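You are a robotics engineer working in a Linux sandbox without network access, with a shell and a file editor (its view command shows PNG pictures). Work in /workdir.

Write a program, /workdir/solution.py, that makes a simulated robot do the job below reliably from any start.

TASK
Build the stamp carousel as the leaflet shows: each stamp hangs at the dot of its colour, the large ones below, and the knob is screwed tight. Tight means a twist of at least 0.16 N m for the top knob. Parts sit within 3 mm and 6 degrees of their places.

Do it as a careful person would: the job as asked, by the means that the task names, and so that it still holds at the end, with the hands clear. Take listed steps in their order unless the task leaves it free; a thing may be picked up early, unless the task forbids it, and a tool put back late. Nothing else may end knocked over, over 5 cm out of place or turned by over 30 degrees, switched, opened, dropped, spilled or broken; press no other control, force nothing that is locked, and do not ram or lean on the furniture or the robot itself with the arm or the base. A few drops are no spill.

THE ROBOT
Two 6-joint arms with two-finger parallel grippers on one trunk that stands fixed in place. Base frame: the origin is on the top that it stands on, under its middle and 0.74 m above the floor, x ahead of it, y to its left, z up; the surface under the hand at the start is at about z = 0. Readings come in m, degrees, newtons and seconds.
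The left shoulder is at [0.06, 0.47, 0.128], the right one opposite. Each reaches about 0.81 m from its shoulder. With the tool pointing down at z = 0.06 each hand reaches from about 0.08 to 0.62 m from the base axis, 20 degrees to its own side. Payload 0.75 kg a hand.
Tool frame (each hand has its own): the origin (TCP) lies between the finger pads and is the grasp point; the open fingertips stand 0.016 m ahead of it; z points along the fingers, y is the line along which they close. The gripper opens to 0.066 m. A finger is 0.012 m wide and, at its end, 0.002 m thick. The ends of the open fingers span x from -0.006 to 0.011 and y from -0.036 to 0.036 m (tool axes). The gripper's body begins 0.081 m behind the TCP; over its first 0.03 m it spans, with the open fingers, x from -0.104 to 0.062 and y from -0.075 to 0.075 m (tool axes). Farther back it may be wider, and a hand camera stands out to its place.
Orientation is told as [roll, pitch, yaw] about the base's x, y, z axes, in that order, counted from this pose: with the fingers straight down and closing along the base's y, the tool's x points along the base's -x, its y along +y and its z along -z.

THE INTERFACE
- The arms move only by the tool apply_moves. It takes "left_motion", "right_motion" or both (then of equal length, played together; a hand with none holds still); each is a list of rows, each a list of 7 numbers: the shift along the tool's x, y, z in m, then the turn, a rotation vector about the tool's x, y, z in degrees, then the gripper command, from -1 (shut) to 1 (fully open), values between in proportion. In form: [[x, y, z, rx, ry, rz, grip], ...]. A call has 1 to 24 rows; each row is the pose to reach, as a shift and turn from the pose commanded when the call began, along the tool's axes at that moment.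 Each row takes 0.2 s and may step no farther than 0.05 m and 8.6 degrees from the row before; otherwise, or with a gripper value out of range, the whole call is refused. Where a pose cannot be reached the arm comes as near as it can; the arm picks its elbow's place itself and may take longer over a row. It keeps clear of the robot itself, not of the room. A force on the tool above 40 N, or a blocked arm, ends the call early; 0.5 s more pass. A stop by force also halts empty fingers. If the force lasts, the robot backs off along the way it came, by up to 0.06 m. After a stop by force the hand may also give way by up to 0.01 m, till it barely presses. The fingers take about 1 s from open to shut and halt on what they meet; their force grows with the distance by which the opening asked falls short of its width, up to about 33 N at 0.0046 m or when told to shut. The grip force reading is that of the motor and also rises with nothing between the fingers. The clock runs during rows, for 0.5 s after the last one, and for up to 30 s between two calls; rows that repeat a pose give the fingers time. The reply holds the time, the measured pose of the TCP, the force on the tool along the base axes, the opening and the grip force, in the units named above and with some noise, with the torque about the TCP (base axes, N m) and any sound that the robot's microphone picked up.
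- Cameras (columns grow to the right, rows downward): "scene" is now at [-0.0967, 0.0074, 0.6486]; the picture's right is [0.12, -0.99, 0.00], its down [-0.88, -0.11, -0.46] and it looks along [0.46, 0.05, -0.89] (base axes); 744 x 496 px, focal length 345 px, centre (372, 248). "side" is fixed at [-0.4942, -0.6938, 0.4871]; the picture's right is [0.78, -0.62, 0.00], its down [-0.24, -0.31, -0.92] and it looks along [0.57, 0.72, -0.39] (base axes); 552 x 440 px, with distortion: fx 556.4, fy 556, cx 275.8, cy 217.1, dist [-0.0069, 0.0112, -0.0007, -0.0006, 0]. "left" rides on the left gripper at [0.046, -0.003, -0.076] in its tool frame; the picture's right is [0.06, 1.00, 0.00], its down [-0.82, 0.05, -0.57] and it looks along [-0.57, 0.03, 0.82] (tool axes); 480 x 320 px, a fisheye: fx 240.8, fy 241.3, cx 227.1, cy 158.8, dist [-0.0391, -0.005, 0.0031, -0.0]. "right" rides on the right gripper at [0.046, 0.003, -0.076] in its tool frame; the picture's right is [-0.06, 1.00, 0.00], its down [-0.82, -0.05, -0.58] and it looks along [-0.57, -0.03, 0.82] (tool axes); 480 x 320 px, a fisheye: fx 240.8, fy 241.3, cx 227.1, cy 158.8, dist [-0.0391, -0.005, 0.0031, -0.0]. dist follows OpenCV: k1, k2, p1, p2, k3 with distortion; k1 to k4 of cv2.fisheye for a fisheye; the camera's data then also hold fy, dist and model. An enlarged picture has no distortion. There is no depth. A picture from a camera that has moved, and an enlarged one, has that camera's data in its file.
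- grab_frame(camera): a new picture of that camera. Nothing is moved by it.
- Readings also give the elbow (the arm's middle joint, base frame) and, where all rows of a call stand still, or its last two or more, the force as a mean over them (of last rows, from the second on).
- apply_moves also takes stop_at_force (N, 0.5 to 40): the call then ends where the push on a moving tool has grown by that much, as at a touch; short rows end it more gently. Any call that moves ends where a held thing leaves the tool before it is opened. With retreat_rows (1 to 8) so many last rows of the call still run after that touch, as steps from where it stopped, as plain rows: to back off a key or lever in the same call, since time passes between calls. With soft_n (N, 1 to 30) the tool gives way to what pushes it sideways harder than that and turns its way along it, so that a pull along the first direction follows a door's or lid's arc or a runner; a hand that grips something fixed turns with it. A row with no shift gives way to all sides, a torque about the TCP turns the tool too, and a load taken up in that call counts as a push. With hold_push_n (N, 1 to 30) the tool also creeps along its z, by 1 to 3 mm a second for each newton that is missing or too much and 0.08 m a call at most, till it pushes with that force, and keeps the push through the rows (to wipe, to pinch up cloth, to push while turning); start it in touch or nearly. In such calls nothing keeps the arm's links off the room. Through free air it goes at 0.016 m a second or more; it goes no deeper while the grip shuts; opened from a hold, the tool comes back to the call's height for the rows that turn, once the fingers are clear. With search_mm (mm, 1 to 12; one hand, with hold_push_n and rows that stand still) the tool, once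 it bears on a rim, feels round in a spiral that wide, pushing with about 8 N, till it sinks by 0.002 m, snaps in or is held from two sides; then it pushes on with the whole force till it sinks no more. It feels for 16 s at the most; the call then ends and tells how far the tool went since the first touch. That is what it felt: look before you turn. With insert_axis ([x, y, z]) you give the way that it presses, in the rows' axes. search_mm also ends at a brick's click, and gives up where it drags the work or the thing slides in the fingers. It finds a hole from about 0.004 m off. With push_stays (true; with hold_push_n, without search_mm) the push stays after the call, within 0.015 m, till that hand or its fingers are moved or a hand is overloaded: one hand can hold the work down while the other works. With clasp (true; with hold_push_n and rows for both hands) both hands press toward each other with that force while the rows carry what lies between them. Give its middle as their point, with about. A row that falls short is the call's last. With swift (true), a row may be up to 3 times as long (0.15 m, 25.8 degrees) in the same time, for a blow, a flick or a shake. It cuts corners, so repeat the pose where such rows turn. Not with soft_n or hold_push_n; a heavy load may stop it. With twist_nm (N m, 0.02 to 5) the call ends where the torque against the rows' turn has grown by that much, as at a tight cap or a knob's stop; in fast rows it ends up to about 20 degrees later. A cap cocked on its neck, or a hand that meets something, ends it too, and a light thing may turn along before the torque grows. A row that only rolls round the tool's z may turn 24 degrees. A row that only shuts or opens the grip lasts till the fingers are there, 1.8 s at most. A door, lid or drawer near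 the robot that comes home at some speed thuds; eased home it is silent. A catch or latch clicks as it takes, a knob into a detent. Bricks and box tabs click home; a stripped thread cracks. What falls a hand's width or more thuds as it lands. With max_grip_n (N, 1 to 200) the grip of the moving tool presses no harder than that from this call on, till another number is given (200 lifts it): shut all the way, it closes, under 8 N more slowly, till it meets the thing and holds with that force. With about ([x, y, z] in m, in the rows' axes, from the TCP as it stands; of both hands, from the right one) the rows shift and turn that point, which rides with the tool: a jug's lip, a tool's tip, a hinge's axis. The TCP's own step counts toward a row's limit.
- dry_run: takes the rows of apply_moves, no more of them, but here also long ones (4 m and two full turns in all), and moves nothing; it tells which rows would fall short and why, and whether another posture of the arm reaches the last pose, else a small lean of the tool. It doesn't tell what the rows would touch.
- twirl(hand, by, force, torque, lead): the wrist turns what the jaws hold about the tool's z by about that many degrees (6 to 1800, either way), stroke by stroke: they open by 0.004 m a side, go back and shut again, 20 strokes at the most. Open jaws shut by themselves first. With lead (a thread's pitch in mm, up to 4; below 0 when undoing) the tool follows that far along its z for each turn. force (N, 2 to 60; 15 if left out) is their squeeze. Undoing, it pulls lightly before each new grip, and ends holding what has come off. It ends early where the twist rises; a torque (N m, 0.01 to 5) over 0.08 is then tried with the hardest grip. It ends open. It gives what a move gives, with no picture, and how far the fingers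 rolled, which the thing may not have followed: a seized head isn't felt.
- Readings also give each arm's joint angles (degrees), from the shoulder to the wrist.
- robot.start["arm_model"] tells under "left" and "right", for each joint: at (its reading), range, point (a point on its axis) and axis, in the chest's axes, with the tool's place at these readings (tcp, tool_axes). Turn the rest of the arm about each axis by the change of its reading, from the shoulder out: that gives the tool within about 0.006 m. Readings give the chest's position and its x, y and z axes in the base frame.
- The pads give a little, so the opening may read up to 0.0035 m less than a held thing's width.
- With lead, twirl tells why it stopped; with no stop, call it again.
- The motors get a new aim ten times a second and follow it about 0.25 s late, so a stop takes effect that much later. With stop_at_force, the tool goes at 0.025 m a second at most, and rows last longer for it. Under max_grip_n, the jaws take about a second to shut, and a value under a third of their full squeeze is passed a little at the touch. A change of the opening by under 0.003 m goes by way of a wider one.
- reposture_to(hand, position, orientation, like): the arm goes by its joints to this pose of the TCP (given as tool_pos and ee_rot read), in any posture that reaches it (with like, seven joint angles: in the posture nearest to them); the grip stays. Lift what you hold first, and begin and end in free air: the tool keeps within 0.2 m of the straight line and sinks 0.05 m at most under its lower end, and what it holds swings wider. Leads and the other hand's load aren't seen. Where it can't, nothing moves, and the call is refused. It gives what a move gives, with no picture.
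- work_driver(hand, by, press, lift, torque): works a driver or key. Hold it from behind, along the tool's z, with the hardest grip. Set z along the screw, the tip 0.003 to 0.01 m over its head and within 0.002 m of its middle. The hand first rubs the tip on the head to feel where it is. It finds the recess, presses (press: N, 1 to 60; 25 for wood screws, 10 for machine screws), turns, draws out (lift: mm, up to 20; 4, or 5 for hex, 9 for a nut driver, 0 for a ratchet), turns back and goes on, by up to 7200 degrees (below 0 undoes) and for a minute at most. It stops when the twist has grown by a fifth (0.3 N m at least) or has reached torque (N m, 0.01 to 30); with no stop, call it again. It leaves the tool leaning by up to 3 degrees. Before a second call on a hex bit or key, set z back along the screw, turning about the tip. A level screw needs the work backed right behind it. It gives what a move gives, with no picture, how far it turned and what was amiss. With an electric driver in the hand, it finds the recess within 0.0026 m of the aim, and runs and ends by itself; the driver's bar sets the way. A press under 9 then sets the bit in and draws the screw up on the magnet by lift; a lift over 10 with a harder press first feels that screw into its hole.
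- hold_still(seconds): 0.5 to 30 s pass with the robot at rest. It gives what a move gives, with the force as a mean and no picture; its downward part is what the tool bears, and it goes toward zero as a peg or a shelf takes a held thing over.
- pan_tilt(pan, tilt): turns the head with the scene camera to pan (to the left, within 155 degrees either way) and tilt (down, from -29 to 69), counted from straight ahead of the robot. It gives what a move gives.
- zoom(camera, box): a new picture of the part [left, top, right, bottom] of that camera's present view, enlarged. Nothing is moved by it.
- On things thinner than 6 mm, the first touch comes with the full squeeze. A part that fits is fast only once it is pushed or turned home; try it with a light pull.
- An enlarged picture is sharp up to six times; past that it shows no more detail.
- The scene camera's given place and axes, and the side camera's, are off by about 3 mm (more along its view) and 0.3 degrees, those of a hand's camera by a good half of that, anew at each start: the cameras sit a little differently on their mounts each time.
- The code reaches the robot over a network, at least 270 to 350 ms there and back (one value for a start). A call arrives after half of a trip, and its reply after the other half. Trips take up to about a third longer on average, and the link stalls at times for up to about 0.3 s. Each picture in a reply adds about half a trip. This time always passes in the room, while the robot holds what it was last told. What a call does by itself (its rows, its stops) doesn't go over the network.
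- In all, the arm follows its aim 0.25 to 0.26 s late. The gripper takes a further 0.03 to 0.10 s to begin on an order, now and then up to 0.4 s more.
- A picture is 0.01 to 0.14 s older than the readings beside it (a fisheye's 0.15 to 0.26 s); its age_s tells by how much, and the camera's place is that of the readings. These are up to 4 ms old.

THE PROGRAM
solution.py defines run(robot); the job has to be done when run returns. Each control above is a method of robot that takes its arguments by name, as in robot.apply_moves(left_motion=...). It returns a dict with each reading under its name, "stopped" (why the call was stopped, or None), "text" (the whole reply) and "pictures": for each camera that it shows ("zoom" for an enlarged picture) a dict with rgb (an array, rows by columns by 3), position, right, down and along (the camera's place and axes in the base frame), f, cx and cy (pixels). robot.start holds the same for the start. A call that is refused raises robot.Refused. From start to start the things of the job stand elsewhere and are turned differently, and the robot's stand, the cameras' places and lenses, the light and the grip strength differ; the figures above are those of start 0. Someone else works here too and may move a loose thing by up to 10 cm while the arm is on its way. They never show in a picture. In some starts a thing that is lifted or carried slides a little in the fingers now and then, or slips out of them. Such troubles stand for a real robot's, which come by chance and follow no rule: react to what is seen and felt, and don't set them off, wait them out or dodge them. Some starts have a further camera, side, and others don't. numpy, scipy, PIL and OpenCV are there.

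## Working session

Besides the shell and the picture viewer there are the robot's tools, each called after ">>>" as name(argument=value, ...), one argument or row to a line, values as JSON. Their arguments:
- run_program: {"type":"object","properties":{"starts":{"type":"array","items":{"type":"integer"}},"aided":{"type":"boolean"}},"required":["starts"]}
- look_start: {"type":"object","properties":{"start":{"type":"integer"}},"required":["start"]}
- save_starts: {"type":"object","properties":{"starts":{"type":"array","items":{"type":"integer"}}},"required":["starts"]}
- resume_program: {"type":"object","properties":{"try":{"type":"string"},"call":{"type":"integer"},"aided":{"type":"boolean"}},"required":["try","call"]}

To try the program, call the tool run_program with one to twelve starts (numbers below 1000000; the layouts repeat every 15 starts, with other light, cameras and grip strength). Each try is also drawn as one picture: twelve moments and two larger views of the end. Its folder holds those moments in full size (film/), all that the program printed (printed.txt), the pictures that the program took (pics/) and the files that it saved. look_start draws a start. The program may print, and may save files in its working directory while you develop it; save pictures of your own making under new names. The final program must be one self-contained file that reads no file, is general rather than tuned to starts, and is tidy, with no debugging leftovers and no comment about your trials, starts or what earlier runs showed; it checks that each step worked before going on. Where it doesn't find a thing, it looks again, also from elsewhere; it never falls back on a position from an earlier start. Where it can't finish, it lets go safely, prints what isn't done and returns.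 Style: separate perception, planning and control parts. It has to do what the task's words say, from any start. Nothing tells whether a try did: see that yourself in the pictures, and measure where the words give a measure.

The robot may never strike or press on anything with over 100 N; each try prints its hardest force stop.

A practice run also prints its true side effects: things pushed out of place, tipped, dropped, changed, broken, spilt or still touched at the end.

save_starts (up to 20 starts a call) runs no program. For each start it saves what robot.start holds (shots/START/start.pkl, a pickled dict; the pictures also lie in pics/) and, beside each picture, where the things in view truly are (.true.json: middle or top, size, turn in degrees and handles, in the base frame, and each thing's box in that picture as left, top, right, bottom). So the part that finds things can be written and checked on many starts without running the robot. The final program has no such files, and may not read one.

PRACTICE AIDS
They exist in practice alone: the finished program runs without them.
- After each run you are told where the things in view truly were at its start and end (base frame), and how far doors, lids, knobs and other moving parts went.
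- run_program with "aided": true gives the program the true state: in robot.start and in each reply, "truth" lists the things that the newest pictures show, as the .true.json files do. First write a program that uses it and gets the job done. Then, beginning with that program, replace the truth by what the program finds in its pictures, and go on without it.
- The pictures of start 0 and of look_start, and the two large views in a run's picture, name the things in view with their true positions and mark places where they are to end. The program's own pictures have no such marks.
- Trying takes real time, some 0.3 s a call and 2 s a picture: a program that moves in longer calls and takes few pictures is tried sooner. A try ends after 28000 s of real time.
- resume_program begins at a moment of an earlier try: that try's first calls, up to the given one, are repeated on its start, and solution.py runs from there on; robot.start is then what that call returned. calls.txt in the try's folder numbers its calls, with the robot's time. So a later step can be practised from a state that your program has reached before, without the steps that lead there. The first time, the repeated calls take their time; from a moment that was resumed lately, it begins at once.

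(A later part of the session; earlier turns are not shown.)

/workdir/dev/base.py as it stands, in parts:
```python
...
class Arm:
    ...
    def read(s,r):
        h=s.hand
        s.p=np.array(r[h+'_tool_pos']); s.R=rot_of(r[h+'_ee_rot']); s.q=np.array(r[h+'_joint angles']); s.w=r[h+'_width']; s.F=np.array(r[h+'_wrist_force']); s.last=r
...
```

```bash
cd /workdir && cat src/70_arm.py dev/e5.py
```

```text
# =============================================================================
# Control: one arm with its gripper and camera
# =============================================================================

OPEN_WIDTH = 0.066


class Setback(Exception):
    """A step did not work as planned."""


class Calibration:
    """Kalman filter for where the tool truly is, given the motors' angles.

    Its state: six joint offsets, the misplacement of the arm's base, and a passing error (play in
    the gears) that is forgotten as the tool travels.
    """

    PASSING = spread(0.8, 0.25)

    def __init__(self, chain):
        self.chain = chain
        self.pivot = np.array([0.12, 0.0, 0.05])
        self.x = np.zeros(18)
        self.P = np.zeros((18, 18))
        self.P[:6, :6] = np.diag((np.array([0.7, 0.7, 0.7, 2, 2, 2.5]) * DEG) ** 2)
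        self.P[6:12, 6:12] = spread(3, 0.3)
        self.P[12:, 12:] = self.PASSING

    def pose(self, q):
        pose = self.chain.pose(q + self.x[:6]).turned(self.x[9:12], self.pivot) + self.x[6:9]
        return pose.moved(self.x[12:])

    def joints(self, pose):
        pose = (pose.moved(-self.x[12:]) + -self.x[6:9]).turned(-self.x[9:12], self.pivot)
        return self.chain.joints(pose) - self.x[:6]

    def slopes(self, q):
        return np.hstack([self.chain.jacobian(q + self.x[:6]),
                          carry_twist(self.pivot, self.pose(q).p), np.eye(6)])

    def cov(self, q):
        M = self.slopes(q)
        return M @ self.P @ M.T

    def travel(self, distance):
        kept = np.exp(-(distance + 3 * MM) / 0.08)
        fade = np.r_[np.ones(12), np.full(6, kept)]
        self.x *= fade
        self.P *= np.outer(fade, fade)
        self.P[12:, 12:] += (1 - kept ** 2) * self.PASSING

    def correct(self, q, step, before, after):
        """Takes its share of a measured step whose covariance went from before to after."""
        gain = self.P @ self.slopes(q).T @ np.linalg.inv(before)
        self.x += gain @ step
        self.P -= gain @ (before - after) @ gain.T


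class Arm:
    """Moves the tool to true poses, making up for sag and friction in the joints."""

    SAG = np.array([0, -0.13, -0.15, -0.4, -0.4, 0]) * DEG
    FRICTION = np.array([0.24, 0.25, 0.22, 0.05, 0.08, 0.1]) * DEG
    FRICTION_PER_LOAD = np.array([0, 0.035, 0.035, 0, 0, 0]) * DEG

    def __init__(self, robot, hand):
        self.robot, self.hand = robot, hand
        self.chain = Chain(robot.start, hand)
        self.calibration = Calibration(self.chain)
        self.q = None
        self.take(robot.start)
        self.command = self.chain.pose(self.q)
        self.in_step = False
        self.opening = OPEN_WIDTH
        self.trim = np.zeros(6)
        self.lens = View(robot.start["pictures"][hand])
        self.told_mount = self.mount = self.chain.pose(self.q).inv() @ self.lens.told

    # -- readings

    def take(self, reply):
        angles = Rotation.from_euler("xyz", reply[f"{self.hand}_ee_rot"], degrees=True)
        self.note(Pose(reply[f"{self.hand}_tool_pos"], angles.as_matrix() @ TOOL_DOWN))
        self.width = reply[f"{self.hand}_width"]
        self.force = np.array(reply[f"{self.hand}_wrist_force"])
        return reply

    def note(self, reading):
        if self.q is not None:
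            step = self.chain.pose(self.q).step_to(reading)
            self.calibration.travel(norm(step[:3]) + 0.1 * norm(step[3:]))
        self.q = self.chain.joints(reading)

    @property
    def pose(self):
        return self.calibration.pose(self.q)

    # -- motion

    def send(self, commands, **options):
        """Plays poses as the motors read them, one row each; the reply of the last call."""
        while True:
            batch, commands = commands[:24], commands[24:]
            steps = [self.command.inv() @ pose for pose in batch]
            grip = float(np.clip(2 * self.opening / OPEN_WIDTH - 1, -1, 1))
            rows = [[*s.p.tolist(), *(rotvec(s.R) / DEG).tolist(), grip] for s in steps]
            reply = self.take(self.robot.apply_moves(**{f"{self.hand}_motion": rows}, **options))
            self.command = batch[-1]
            if reply["stopped"]:
                self.command, self.in_step = self.chain.pose(self.q), False
            if reply["stopped"] or not commands:
                return reply

    def follow(self, path, pace=0.025, **options):
        """Goes through motor angles in turn, at most pace metres a row."""
        commands, last, drive = [self.command], self.q, np.zeros(6)
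        for q in path:
            drive = np.clip(drive + (q - last) / (0.03 * DEG), -1, 1)
            load = self.chain.loads(q)
            aim = self.chain.pose(q + self.trim + self.SAG * load
                                  + drive * (self.FRICTION + self.FRICTION_PER_LOAD * abs(load)))
            start = commands[-1]
            step = start.step_to(aim)
            count = int(max(norm(step[:3]) / pace, norm(step[3:]) / (8 * DEG))) + 1
            commands += [start.moved(step * (k + 1) / count) for k in range(count)]
            last = q
        return self.send(commands[1:], **options)

    def glide(self, poses, pace=0.01, **options):
        """Goes along straight lines through true poses."""
        path, start = [], self.pose
        for pose in poses:
            step = start.step_to(pose)
            count = int(max(norm(step[:3]) / pace, norm(step[3:]) / (5 * DEG))) + 1
            path += [self.calibration.joints(start.moved(step * (k + 1) / count))
                     for k in range(count)]
            start = pose
        return self.follow(path, 0.045, **options)

    def settle(self, pose, point=(0, 0, 0), within=(0.6, 1.0), tries=6):
        """Nudges a point of the tool until it is within (sideways, up or down) mm of its place."""
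        goal = pose(point)
        for _ in range(tries):
            now = self.pose
            miss, askew = goal - now(point), now.step_to(pose)[3:]
            if (norm(miss[:2]) < within[0] * MM and abs(miss[2]) < within[1] * MM
                    and norm(askew) < 0.8 * DEG):
                return True
            askew *= max(0, 1 - 0.2 * DEG / max(norm(askew), 1e-9))
            q = self.calibration.joints(now.turned(askew, now(point)) + miss)
            if self.follow([q], 0.01)["stopped"]:
                return False
            self.trim = np.clip(self.trim + 0.3 * (q - self.q), -0.4 * DEG, 0.4 * DEG)
        return False

    def resync(self):
        """Makes the commanded pose known again; only in free air."""
        if not self.in_step:
            pose = self.chain.pose(self.q + self.SAG * self.chain.loads(self.q))
            angles = Rotation.from_matrix(pose.R @ TOOL_DOWN).as_euler("xyz", degrees=True)
            self.take(self.robot.reposture_to(hand=self.hand, position=pose.p.tolist(),
                                              orientation=angles.tolist()))
            self.command, self.in_step = pose, True

    def grip(self, opening, **options):
        self.opening = opening
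        return self.send([self.command], **options)

    # -- the hand's camera

    def view(self, points=None, margin=0.0):
        """A new picture; with points, one enlarged to show them and margin metres round them."""
        if points is None:
            picture = self.robot.grab_frame(camera=self.hand)["pictures"][self.hand]
        else:
            self.lens.pose = self.pose @ self.mount
            box = box_round(self.lens, points, margin, 1.0)
            picture = self.robot.zoom(camera=self.hand, box=box)["pictures"]["zoom"]
        view = View(picture)
        self.note(view.told @ self.told_mount.inv())
        view.pose = self.pose @ self.mount
        return view

    def fingers(self):
        return Fingers(self.width), self.pose

    def calibrate_mount(self):
        """Finds how the camera sits on the hand from the fingers in its picture."""
        fingers, tool = self.fingers()
        view = self.view(tool(fingers.edges(None)[0]), 0.003)
        tool = self.pose
        fit = fit_pose(view, [(fingers, view.pose.inv() @ tool)], view.pose, spread(2, 0.17))
        if fit.share > 0.6:
            self.mount = (fit.pose @ self.mount.inv()).inv() @ view.pose
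        return fit.share > 0.6

    def sight(self, view, things, origin, cov=None, screens=(), least=0.4):
        """Corrects the tool's pose by things of known place, whose joint doubt about origin is cov.

        Returns the fit, and the step about origin that the things take; no step if they don't show.
        """
        frame = Pose(self.pose.p)
        A = carry_twist(origin, frame.p)
        cov = np.zeros((6, 6)) if cov is None else cov
        doubt = self.calibration.cov(self.q) + A @ cov @ A.T
        placed = [(shape, frame.inv() @ pose, *only) for shape, pose, *only in things]
        fit = fit_pose(view, placed, frame, doubt, [self.fingers(), *screens])
        if fit.share < least or fit.support < 25:
            return fit, None
        step = frame.step_to(fit.pose)
        self.calibration.correct(self.q, -step, doubt, fit.cov)
        view.pose = self.pose @ self.mount
        return fit, cov @ A.T @ np.linalg.solve(doubt, step)


def truth(robot,name):
    return [(t['centre'],t['yaw'],t['tilt'],t['foot_top_z']) for t in robot.truth if t['name']==name]
def side(robot,X,m=0.05,cam='side'):
    v=View(robot.start['pictures'][cam]); robot.zoom(camera=cam,box=box_round(v,X,m,v.size[0]/v.size[1])); log('PIC',cam)
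def around(b): return b.pose(b.shape.edges(np.array([.1,0,.1]))[0])
def held_look(A,b,held,cov,view,screens=()):
    f=fit_pose(view,[(b.shape,held)],A.pose,cov,[A.fingers(),*screens]); h=A.pose.inv()@f.pose@held
    log('held',b.name,'world',P(A.pose@h),'change',np.round(held.step_to(h)[:3]*1e3,1),held.step_to(h)[3:]/DEG); return h
def pick(robot,A,b,z,lean,opening,pad,force,az=None):
    az=bearing(b.pose.p-A.chain.shoulder) if az is None else az
    R=leaning(az,lean*DEG); T=Pose(b.pose.p+UP*z*MM-R@(np.array(pad)*MM),R)
    A.opening=opening; H=T+UP*0.028
    A.glide([Pose([*A.pose.p[:2],max(A.pose.p[2],.11)],A.pose.R),Pose([*H.p[:2],max(H.p[2],.085)],R),H],.025)
    v=A.view(around(b),.012); A.sight(v,[(b.shape,b.pose)],b.pose.p,spread([.5,.5,.1],[.01,.01,.5]))
    A.glide([T+UP*.002]); A.settle(T,within=(.7,.8))
    v=A.view(around(b),.008); f,s=A.sight(v,[(b.shape,b.pose)],b.pose.p,spread([.5,.5,.1],[.01,.01,.5])); b.pose=b.pose.moved(s)
    A.settle(T+s[:3],within=(.8,1))
    held=A.pose.inv()@b.pose; r=A.grip(0,max_grip_n=force); log('grip',b.name,A.width,r[A.hand+'_grasp_force'],A.q/DEG)
    A.glide([A.pose+UP*.015],.005); b.pose=A.pose@held
    return held_look(A,b,held,spread(1,1.5),A.view(around(b),.008))
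def thread(robot,A,b,held,foot,seat,mode):
    top=foot.pose.p+UP*.181; az=bearing(top-A.chain.shoulder)
    def T(z):
        now=A.pose@held; t=A.pose.turned(swing(now.axis,UP),now.p); t=t.turned(UP*wrap(az-bearing(np.cross(t.R[:,1],UP))),now.p)
        return t+(flat(foot.pose.p)+UP*z-t(held.p))
    t=T(.205); A.glide([Pose([.2,.21,.13],A.pose.R),t+[0,.1,0],t],.025)
    for z in (.190,.185,.185):
        A.glide([T(z)]) if abs(A.pose(held.p)[2]-z)>.003 else None; A.settle(T(z),held.p)
        v=A.view([top+UP*.03,top-UP*.04],.02); A.sight(v,[(FOOT,foot.pose)],top,None,[(b.shape,A.pose@held)]); held=held_look(A,b,held,spread(.5,.7),v)
    side(robot,top,.03); side(robot,top,.03,'scene')
    A.settle(T(.184),held.p,(.4,1)); 
    for z in (.176,.166,.15):
        A.glide([T(z)],.004); log('down',z,(A.pose(held.p)-flat(top))*1e3,A.force)
    side(robot,top,.03); log(truth(robot,b.name),truth(robot,'carousel foot'))
    for z in np.linspace(.15,seat,5)[1:]:
        A.glide([T(z)],.005,**mode); log('down',z,(A.pose(held.p)-flat(top))*1e3,A.force)
    side(robot,top-UP*.06,.11); log(truth(robot,b.name),truth(robot,'carousel foot'))
    A.view(); A.grip(.034); back=-heading(az)
    A.glide([A.pose+back*.02+UP*.008,A.pose+back*.08+UP*.06]); side(robot,top-UP*.1,.1,'scene'); log(truth(robot,b.name),truth(robot,'carousel foot'))
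    foot.pose=Pose([*truth(robot,'carousel foot')[0][0][:2],0]); A.resync()
def run(robot):
    L,R=Arm(robot,'left'),Arm(robot,'right')
    S={'carousel foot':FOOT,'short sleeve':SHORT_SLEEVE,'long sleeve':LONG_SLEEVE,'large wheel':LARGE_WHEEL,'small wheel':SMALL_WHEEL,'large stamp':LARGE_STAMP,'small stamp':SMALL_STAMP}
    B=[Body(t['name'],S[t['name']],Pose([*t['centre'][:2],t['foot_top_z'][0]],turn(UP*(t['yaw']-90)*DEG))) for t in robot.truth]; N={b.name:b for b in B}
    for A in (L,R): log('mount',A.calibrate_mount(),A.told_mount.step_to(A.mount)*1e3)
    L.glide([Pose([.16,.25,.13],leaning(-65*DEG,0))],.03); L.resync()
    L.sight(L.view(),[(N[k].shape,N[k].pose) for k in ('large wheel','small wheel')],np.zeros(3))
    foot=N['carousel foot']
    b=N['short sleeve']; held=pick(robot,L,b,39,32,.04,(2.4,0,10),200); thread(robot,L,b,held,foot,.026,{})
    b=N['large wheel']; held=pick(robot,L,b,13,20,.036,(2.4,0,11),200); thread(robot,L,b,held,foot,.080,{})
```

```bash
cd /workdir && cat dev/hook.py dev/lib.py dev/show.py dev/ut.py
```

```text
# ---- development hooks
import pickle as _pk, os as _os, time as _time, traceback as _tb
np.set_printoptions(suppress=True,linewidth=200,precision=2)
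_S={'n':0,'call':0,'clock':0}
def _rec(*x):
    with open('rec.pkl','ab') as f: _pk.dump(_plain(x),f)
_NAMES={id(v):k for k,v in list(globals().items()) if isinstance(v,Shape)}
def _plain(x):
    if isinstance(x,Pose): return {'_':'Pose','p':x.p,'R':x.R}
    if isinstance(x,Shape): return {'_':'Shape','n':_NAMES.get(id(x))}
    if isinstance(x,Fingers): return {'_':'Fingers','w':x.sides[0][2,1]*2e-3}
    if isinstance(x,(list,tuple)): return type(x)(_plain(y) for y in x)
    if isinstance(x,dict): return {k:_plain(v) for k,v in x.items()}
    if type(x).__module__ not in ('builtins','numpy'): return {'_':'obj','c':type(x).__name__,'d':_plain(x.__dict__)}
    return x
def log(*a):
    with open('log.txt','a') as f: print('[%d %.0fs]'%(_S['call'],_S['clock']),*a,file=f)
def P(p): return '%s tilt %.1f yaw %.1f'%(np.round(p.p*1e3,1),p.tilt/DEG,p.yaw/DEG)
_vi=View.__init__
def _vinit(self,picture,pose=None):
    _vi(self,picture,pose); self._id=picture.get('_id')
View.__init__=_vinit
_fit=fit_pose
def fit_pose(view,things,guess,cov,screens=(),*a,**k):
    t=_time.process_time(); f=_fit(view,things,guess,cov,screens,*a,**k); _S['n']+=1
    _rec('fit',_S['n'],getattr(view,'_id',None),view.pose,list(things),guess,cov,list(screens),f.pose,f.share,a,k)
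    s=guess.step_to(f.pose)
    log('   fit',_S['n'],_NAMES.get(id(things[0][0]),'?'),len(things),'share %.2f n %d'%(f.share,f.support),np.round(s[:3]*1e3,1),np.round(s[3:]/DEG,1),'chi %.0f'%(s@np.linalg.solve(cov,s)),'%.1fs'%(_time.process_time()-t))
    return f
class _Robot:
    def __init__(s,r):
        s._r=r; s.start=r.start; s.Refused=r.Refused; s.truth=r.start.get('truth')
        for k,p in r.start.get('pictures',{}).items(): p['_id']='s'+k
        _rec('start',dict(r.start))
    def __getattr__(s,name):
        def f(**kw):
            try: r=getattr(s._r,name)(**kw)
            except s.Refused as e: log('REFUSED',name,e); raise
            _S['call']+=1; _S['clock']=r.get('clock',_S['clock'])
            if r.get('truth'): s.truth=r['truth']
            for p in r.get('pictures',{}).values():
                p['_id']=_S['call']; q=dict(p); q['rgb']=cv2.imencode('.png',np.asarray(p['rgb']))[1].tobytes(); _rec('pic',_S['call'],kw,q)
            _rec('call',_S['call'],name,kw,{k:v for k,v in r.items() if k!='pictures'})
            odd=[l for l in r['text'].split('\n') if not l.startswith(('clock','left_','right_','chest','head pan','stops so far','hardest')) and 'joints allow' not in l and 'of its own' not in l and l.strip()]
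            if odd and name not in('grab_frame','zoom'): log('  >>',name,' | '.join(odd)[:600])
            return r
        return f
_send=Arm.send
def _send2(self,commands,**o):
    q0=self.q; r=_send(self,commands,**o); _rec('move',_S['call'],self.hand,q0,self.chain.joints(commands[-1]),self.q,self.in_step and not o,self.chain.loads(self.q),self.pose,self.force,self.width); return r
Arm.send=_send2
_settle=Arm.settle
def _settle2(self,pose,point=(0,0,0),*a,**k):
    c=_S['call']; ok=_settle(self,pose,point,*a,**k); log('   settle',self.hand,ok,_S['call']-c,np.round((pose(point)-self.pose(point))*1e3,1),'trim',self.trim/DEG); return ok
Arm.settle=_settle2
_run=run
def run(robot):
    try: _run(_Robot(robot))
    except Exception: log(_tb.format_exc()); print(_tb.format_exc()[-600:])
import sys,glob,pickle
sys.path.insert(0,'/workdir/dev')
for _f in sorted(glob.glob('/workdir/src/*.py')): exec(compile(open(_f).read(),_f,'exec'))
from ut import *
np.set_printoptions(suppress=True,linewidth=200,precision=2)
def draw(view,fits,s=1,gamma=0.7):
    im=(255*(view.rgb/255.)**gamma).astype(np.uint8)
    im=cv2.resize(im,None,fx=s,fy=s,interpolation=cv2.INTER_CUBIC)
    for f in fits if isinstance(fits,list) else [fits]:
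        o=f.outline if isinstance(f,Fit) else f
        if o is None: continue
        h=f.hits if isinstance(f,Fit) else np.ones(len(o))
        for (u,v),k in zip((o.pixels+.5)*s-.5,h):
            cv2.circle(im,(int(round(u*16)),int(round(v*16))),10,(0,255,0) if k>.5 else (255,0,0),-1,cv2.LINE_AA,4)
    return im
def _un(x):
    if isinstance(x,dict):
        k=x.get('_')
        if k=='Pose': return Pose(x['p'],x['R'])
        if k=='Shape': return globals().get(x['n'])
        if k=='Fingers': return Fingers(x['w'])
        if k=='obj':
            o=object.__new__(globals()[x['c']]); o.__dict__.update(_un(x['d'])); return o
        return {a:_un(b) for a,b in x.items()}
    if isinstance(x,(list,tuple)): return type(x)(_un(y) for y in x)
    return x
class Run:
    def __init__(s,name):
        s.dir=sorted(glob.glob(f'/workdir/runs/*{name}'))[-1]; s.pics={}; s.fits={}; s.calls={}; s.moves=[]; s.other=[]; s.kw={}
        with open(s.dir+'/rec.pkl','rb') as f:
            while True:
                try: e=pickle.load(f)
                except Exception: break
                if e[0]=='start': s.start=e[1]; s.pics.update({'s'+k:p for k,p in e[1].get('pictures',{}).items()})
                elif e[0]=='pic': s.pics[e[1]]=e[3]; s.kw[e[1]]=e[2]
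                elif e[0]=='fit': s.fits[e[1]]=e[2:]
                elif e[0]=='call': s.calls[e[1]]=e[2:]
                elif e[0]=='move': s.moves.append(_un(e[1:]))
                else: s.other.append(_un(e))
    def pic(s,i):
        p=dict(s.pics[i])
        if isinstance(p['rgb'],bytes): p['rgb']=cv2.imdecode(np.frombuffer(p['rgb'],np.uint8),1)
        return p
    def fit(s,n):
        i,vp,things,guess,cov,screens,pose,share,a,k=_un(s.fits[n])
        return View(s.pic(i),vp),things,guess,cov,screens,pose
    def overlay(s,n,scale=1,refit=False):
        v,things,guess,cov,screens,pose=s.fit(n)
        if refit: pose=fit_pose(v,things,guess,cov,screens).pose
        o=Outline(v,[(a,pose@b,*c) for a,b,*c in things],screens)
        if len(o):
            off,sure=o.offsets(v,2); f=Fit(pose,cov,None,o,(abs(off)<1.3)*np.minimum(1,2*sure))
        else: f=Fit(pose,cov)
        im=draw(v,f,scale)
        if v.size[0]==480: im=im[::-1,::-1].copy()
        cv2.putText(im,'%d @%s %.2f'%(n,s.fits[n][0],f.share),(3,16),0,.55,(0,255,255),2); return im
from lib import *
r=Run(sys.argv[1]); h=int(sys.argv[2]); cols=int(sys.argv[3]); I=[]
for a in sys.argv[4:]:
    if a[0]=='p':
        im=r.pic(int(a[1:]))['rgb']; im=(255*(im/255.)**.8).astype(np.uint8); im=im[::-1,::-1].copy() if im.shape[1]==480 else im; cv2.putText(im,a,(3,16),0,.55,(0,255,255),2); I.append(im)
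    else: I.append(r.overlay(int(a.lstrip('r')),2 if h>520 else 1,a[0]=='r'))
sheet('/workdir/pics/a.png',I,cols,h)
import pickle, numpy as np, cv2
from PIL import Image
def sheet(out,ims,cols=3,h=None):
    if h: ims=[cv2.resize(i,(int(i.shape[1]*h/i.shape[0]),h),interpolation=cv2.INTER_AREA if h<i.shape[0] else cv2.INTER_CUBIC) for i in ims]
    rows=[ims[i:i+cols] for i in range(0,len(ims),cols)]
    W=max(sum(i.shape[1] for i in r) for r in rows); H=sum(max(i.shape[0] for i in r) for r in rows)
    o=np.zeros((H,W,3),np.uint8); y=0
    for r in rows:
        x=0
        for i in r: o[y:y+i.shape[0],x:x+i.shape[1]]=i; x+=i.shape[1]
        y+=max(i.shape[0] for i in r)
    Image.fromarray(o).save(out)
def pics(run): return [e for e in pickle.load(open(f'/workdir/runs/{run}/log.pkl','rb')) if e[0]=='pic']
```

View /workdir/start0/pics/000_scene.png

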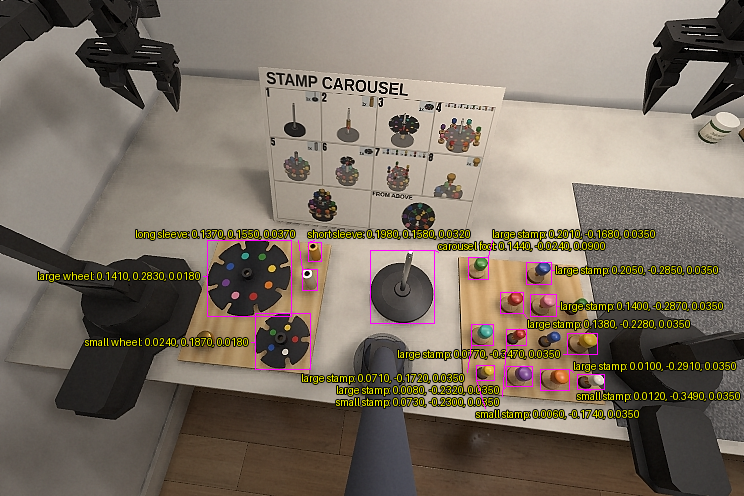

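```bash
cd /workdir && ls runs/007_start1 runs/007_start1/film && cat runs/007_start1/log.txt | cut -c1-220 | head -120; nproc; free -g
```

```text
runs/007_start1:
calls.txt
film
film.png
log.txt
pics
printed.txt
rec.pkl
solution.py

runs/007_start1/film:
00_0s.png
01_11s.png
02_22s.png
03_33s.png
04_45s.png
05_56s.png
06_64s.png
07_75s.png
08_87s.png
09_98s.png
10_109s.png
11_119s.png
[1 0s]    fit 1 ? 1 share 0.98 n 145 [-1.   0.1 -1.2] [-0.  0.  0.] chi 1 0.2s
[1 0s] mount True [-0.98 -0.07 -1.24 -0.74 -0.64  0.32]
[2 0s]    fit 2 ? 1 share 1.00 n 148 [-0.1  1.1  2.1] [ 0. -0.  0.] chi 2 0.1s
[2 0s] mount True [-0.14 -1.11  2.15  0.84  0.07  0.59]
[5 6s]    fit 3 LARGE_WHEEL 2 share 0.87 n 833 [1.1 7.9 0.2] [ 1.6  0.6 -2.4] chi 3 0.1s
[7 9s]    fit 4 SHORT_SLEEVE 1 share 1.00 n 154 [ 2.7 -0.1 -0.5] [0.3 0.3 0.2] chi 2 0.1s
[13 15s]    settle left True 5 [-0.2  0.2  0.2] trim [ 0.02 -0.13 -0.08 -0.25  0.12  0.19]
[14 15s]    fit 5 SHORT_SLEEVE 1 share 1.00 n 154 [ 0.2 -0.2 -0.1] [0. 0. 0.] chi 0 0.1s
[17 19s]    settle left True 3 [ 0.4 -0.5  0.4] trim [-0.03 -0.13 -0.13  0.16 -0.05 -0.23]
[18 21s] grip short sleeve 0.0179 30.9 [-64.7   -6.55 139.8   -2.46  17.15   5.74]
[20 22s]    fit 6 SHORT_SLEEVE 1 share 1.00 n 112 [ 0.1 -0.6 -0.6] [ 0.1  0.4 -0. ] chi 1 0.1s
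[20 22s] held short sleeve world [200.7 151.   22.1] tilt 0.6 yaw -172.8 change [ 0.  -0.4  0.7] [ 0.3   0.26 -0.16]
[22 28s]    settle left True 0 [ 0.3 -0.2  0.1] trim [-0.03 -0.13 -0.13  0.16 -0.05 -0.23]
[23 28s]    fit 7 FOOT 1 share 0.90 n 97 [-0.6 -0.1 -0.4] [ 0.1  0.2 -0. ] chi 0 0.1s
[23 28s]    fit 8 SHORT_SLEEVE 1 share 0.97 n 65 [-0.   0.3  0.5] [ 0.2 -0.   0. ] chi 1 0.0s
[23 28s] held short sleeve world [137.7  -4.8 190.5] tilt 0.2 yaw 172.7 change [ 0.1  0.1 -0.6] [-0.04  0.22  0.03]
[24 30s]    settle left True 0 [ 0.2 -0.4 -0.4] trim [-0.03 -0.13 -0.13  0.16 -0.05 -0.23]
[25 30s]    fit 9 FOOT 1 share 0.84 n 88 [ 0.  -0.1  0.1] [0. 0. 0.] chi 0 0.1s
[25 30s]    fit 10 SHORT_SLEEVE 1 share 0.96 n 76 [-0.   0.2 -0.2] [-0.4 -0.1  0. ] chi 1 0.0s
[25 30s] held short sleeve world [136.9  -4.9 185.1] tilt 0.3 yaw 172.7 change [-0.1 -0.   0.2] [-0.01 -0.46  0.  ]
[31 36s]    settle left False 6 [ 0.2 -0.9  2.3] trim [-0.04 -0.27 -0.32  0.14  0.02 -0.14]
[32 36s]    fit 11 FOOT 1 share 0.86 n 91 [-0.1 -0.   0. ] [ 0.   0.1 -0. ] chi 0 0.1s
[32 36s]    fit 12 SHORT_SLEEVE 1 share 0.97 n 90 [ 0.  -0.  -0.1] [-0. -0.  0.] chi 0 0.0s
[32 36s] held short sleeve world [137.   -4.5 183. ] tilt 0.3 yaw 172.7 change [-0.   0.   0.1] [-0.01 -0.03  0.  ]
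[33 36s] PIC side
[34 36s] PIC scene
[40 44s]    settle left False 6 [-1.   0.9 -0.6] trim [-0.02 -0.3  -0.22 -0.15 -0.07  0.14]
[41 45s] down 0.176 [  0.16  -0.34 177.12] [ 1.8 -9.5  1.5]
[42 46s] down 0.166 [ -0.52  -1.38 169.7 ] [ 0.6 -2.3  8.2]
[43 48s] down 0.15 [  0.84  -1.67 153.35] [ 0.3 -0.8  3.1]
[44 48s] PIC side
[44 48s] [([0.139, -0.007, 0.177], -102.0, 2, [0.152, 0.201])] [([0.138, -0.006, 0.09], -77.0, 0, [0.0, 0.181])]
[45 51s] down 0.119 [  0.76  -2.38 131.28] [ 0.7  3.6 10.8]
[46 54s] down 0.088 [ 0.39 -0.94 97.43] [-0.7  5.4  8.3]
[47 56s] down 0.056999999999999995 [ 0.74 -0.75 63.91] [1.  3.5 8.3]
[48 59s] down 0.026 [ 0.5  -0.76 28.71] [ 0.8 -0.6  3.3]
[49 59s] PIC side
[49 59s] [([0.138, -0.006, 0.052], -103.0, 1, [0.028, 0.076])] [([0.138, -0.006, 0.09], -77.0, 0, [0.0, 0.181])]
[53 64s] PIC scene
[53 64s] [([0.138, -0.006, 0.046], -102.0, 0, [0.022, 0.07])] [([0.138, -0.006, 0.09], -77.0, 0, [0.0, 0.181])]
[55 67s]    fit 13 LARGE_WHEEL 1 share 0.93 n 517 [ 0.   0.5 -0.2] [ 0.  -0.  -0.3] chi 0 0.1s
[59 72s]    settle left True 3 [-0.2  0.4 -0.8] trim [-0.13 -0.15 -0.15  0.23  0.05 -0.3 ]
[60 72s]    fit 14 LARGE_WHEEL 1 share 0.90 n 440 [ 0.3  0.2 -0. ] [ 0.  -0.  -0.2] chi 0 0.1s
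[61 74s]    settle left True 1 [-0.5 -0.5 -0. ] trim [-0.17 -0.16 -0.12  0.18 -0.02 -0.4 ]
[62 75s] grip large wheel 0.0189 31.2 [-68.22 -25.4  158.28  -1.29  29.22   5.87]
[64 77s]    fit 15 LARGE_WHEEL 1 share 0.90 n 399 [ 0.8 -0.4 -0.3] [-0.1  0.  -0.3] chi 1 0.1s
[64 77s] held large wheel world [131.  269.6  23.3] tilt 0.1 yaw -148.0 change [-0.5  0.6  0.5] [ 0.16 -0.07  0.3 ]
[72 89s]    settle left False 6 [ 0.6  0.2 -0.8] trim [ 0.05 -0.17  0.02  0.09 -0.28 -0.02]
[73 89s]    fit 16 FOOT 1 share 0.00 n 0 [0. 0. 0.] [0. 0. 0.] chi 0 0.0s
[73 89s]    fit 17 LARGE_WHEEL 1 share 0.82 n 132 [ 0.  -0.  -0.1] [0.  0.1 0.1] chi 0 0.1s
[73 89s] held large wheel world [136.8  -5.4 190.9] tilt 0.2 yaw -157.7 change [ 0.  -0.   0.1] [ 0.07  0.03 -0.14]
[74 90s]    settle left True 0 [-0.2  0.5  0.8] trim [ 0.05 -0.17  0.02  0.09 -0.28 -0.02]
[75 90s]    fit 18 FOOT 1 share 0.00 n 0 [0. 0. 0.] [0. 0. 0.] chi 0 0.0s
[75 90s]    fit 19 LARGE_WHEEL 1 share 0.86 n 168 [-0. -0. -0.] [ 0. -0. -0.] chi 0 0.1s
[75 90s] held large wheel world [137.2  -5.7 184.3] tilt 0.1 yaw -157.7 change [-0. -0.  0.] [-0.    0.01  0.  ]
[77 93s]    settle left True 2 [ 0.1 -0.5  0.9] trim [ 0.06 -0.22 -0.04  0.1  -0.3   0.06]
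[78 93s]    fit 20 FOOT 1 share 0.00 n 0 [0. 0. 0.] [0. 0. 0.] chi 0 0.0s
[78 93s]    fit 21 LARGE_WHEEL 1 share 0.86 n 162 [ 0. -0. -0.] [-0. -0.  0.] chi 0 0.1s
[78 93s] held large wheel world [137.2  -5.1 184.8] tilt 0.3 yaw -157.7 change [-0.  0.  0.] [-0.01 -0.   -0.02]
[79 93s] PIC side
[80 93s] PIC scene
[86 101s]    settle left False 6 [ 0.3 -0.8  0.8] trim [ 0.11 -0.39 -0.07  0.03 -0.11  0.13]
[87 102s] down 0.176 [  0.33   0.36 176.34] [-0.1 -4.1  1.5]
[88 103s] down 0.166 [  0.3    0.06 168.47] [-1.1 -0.9  2.1]
[89 105s] down 0.15 [  0.6   -0.34 153.08] [ 0.1 -2.1  3.1]
[90 105s] PIC side
[90 105s] [([0.138, -0.006, 0.163], -68.0, 0, [0.152, 0.173])] [([0.138, -0.006, 0.09], -77.0, 0, [0.0, 0.181])]
[91 107s] down 0.1325 [  0.52  -0.71 135.72] [ 0.5 -1.1  2.4]
[92 109s] down 0.11499999999999999 [  0.55  -0.64 118.  ] [ 0.2 -2.3  2.8]
[93 111s] down 0.0975 [  0.5   -0.71 100.06] [ 0.9 -1.1  1.9]
[94 113s] down 0.08 [ 0.54 -0.79 83.19] [-0.9 -1.5  3.1]
[95 113s] PIC side
[95 113s] [([0.138, -0.006, 0.093], -68.0, 1, [0.082, 0.104])] [([0.138, -0.006, 0.09], -77.0, 0, [0.0, 0.181])]
[99 118s] PIC scene
[99 118s] [([0.138, -0.006, 0.08], -68.0, 0, [0.07, 0.09])] [([0.138, -0.006, 0.09], -77.0, 0, [0.0, 0.181])]
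2
               total        used        free      shared  buff/cache   available
Mem:               3           0           3           0           0           3
Swap:              0           0           0
```

```bash
cd /workdir && python3 dev/show.py 007_start1 400 3 p99 p96 p95 p78 p80 p50 && python3 -c "
import pickle
s=pickle.load(open('shots/1/start.pkl','rb'))
print(s.keys())
import json
print(open('shots/1/pics/000_scene.true.json').read()[:1500])
"; ls shots/1 shots/1/pics
```

```text
dict_keys(['stopped', 'text', 'clock', 'left_tool_pos', 'left_ee_rot', 'left_wrist_force', 'left_ft_torque', 'left_width', 'left_grasp_force', 'left_joint angles', 'left_elbow', 'right_tool_pos', 'right_ee_rot', 'right_wrist_force', 'right_ft_torque', 'right_width', 'right_grasp_force', 'right_joint angles', 'right_elbow', 'chest position', 'chest axes', 'head pan, tilt', 'pictures', 'arm_model'])
{"time_s": 0.0, "things": [{"name": "carousel foot", "centre": [0.138, -0.006, 0.09], "size": [0.124, 0.124, 0.181], "yaw": -77.0, "tilt": 0, "foot_top_z": [0.0, 0.181], "box": [350, 203, 417, 283]}, {"name": "short sleeve", "centre": [0.201, 0.15, 0.032], "size": [0.02, 0.02, 0.048], "yaw": -83.0, "tilt": 0, "foot_top_z": [0.008, 0.056], "box": [292, 198, 308, 219]}, {"name": "large wheel", "centre": [0.131, 0.268, 0.018], "size": [0.163, 0.163, 0.02], "yaw": -58.0, "tilt": 0, "foot_top_z": [0.008, 0.028], "box": [188, 206, 279, 290]}, {"name": "large stamp", "centre": [0.137, -0.222, 0.035], "size": [0.032, 0.032, 0.053], "yaw": -91.0, "tilt": 0, "foot_top_z": [0.008, 0.061], "box": [493, 239, 517, 263]}, {"name": "large stamp", "centre": [0.006, -0.279, 0.035], "size": [0.032, 0.032, 0.053], "yaw": -91.0, "tilt": 0, "foot_top_z": [0.008, 0.061], "box": [533, 317, 562, 338]}, {"name":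 "large stamp", "centre": [0.071, -0.338, 0.035], "size": [0.032, 0.032, 0.053], "yaw": -91.0, "tilt": 0, "foot_top_z": [0.008, 0.061], "box": [562, 279, 593, 302]}, {"name": "large stamp", "centre": [0.202, -0.164, 0.035], "size": [0.032, 0.032, 0.053], "yaw": -91.0, "tilt": 0, "foot_top_z": [0.008, 0.061], "box": [460, 204, 481, 228]}, {"name": "large stamp", "centre": [0.072, -0.163, 0.035], "size": [0.032, 0.032, 0.053], "yaw": -91.0, "tilt": 0, "foot_top_z": [0.008, 0.061], "box": [462, 274, 485, 296]}, {"name": "large stamp", "centre": [0.201, -0.281, 0.035], "size": [0.032, 0.032, 0.053]
shots/1:
pics
start.pkl

shots/1/pics:
000_left.json
000_left.png
000_left.true.json
000_right.json
000_right.png
000_right.true.json
000_scene.json
000_scene.png
000_scene.true.json
000_side.json
000_side.png
000_side.true.json
```

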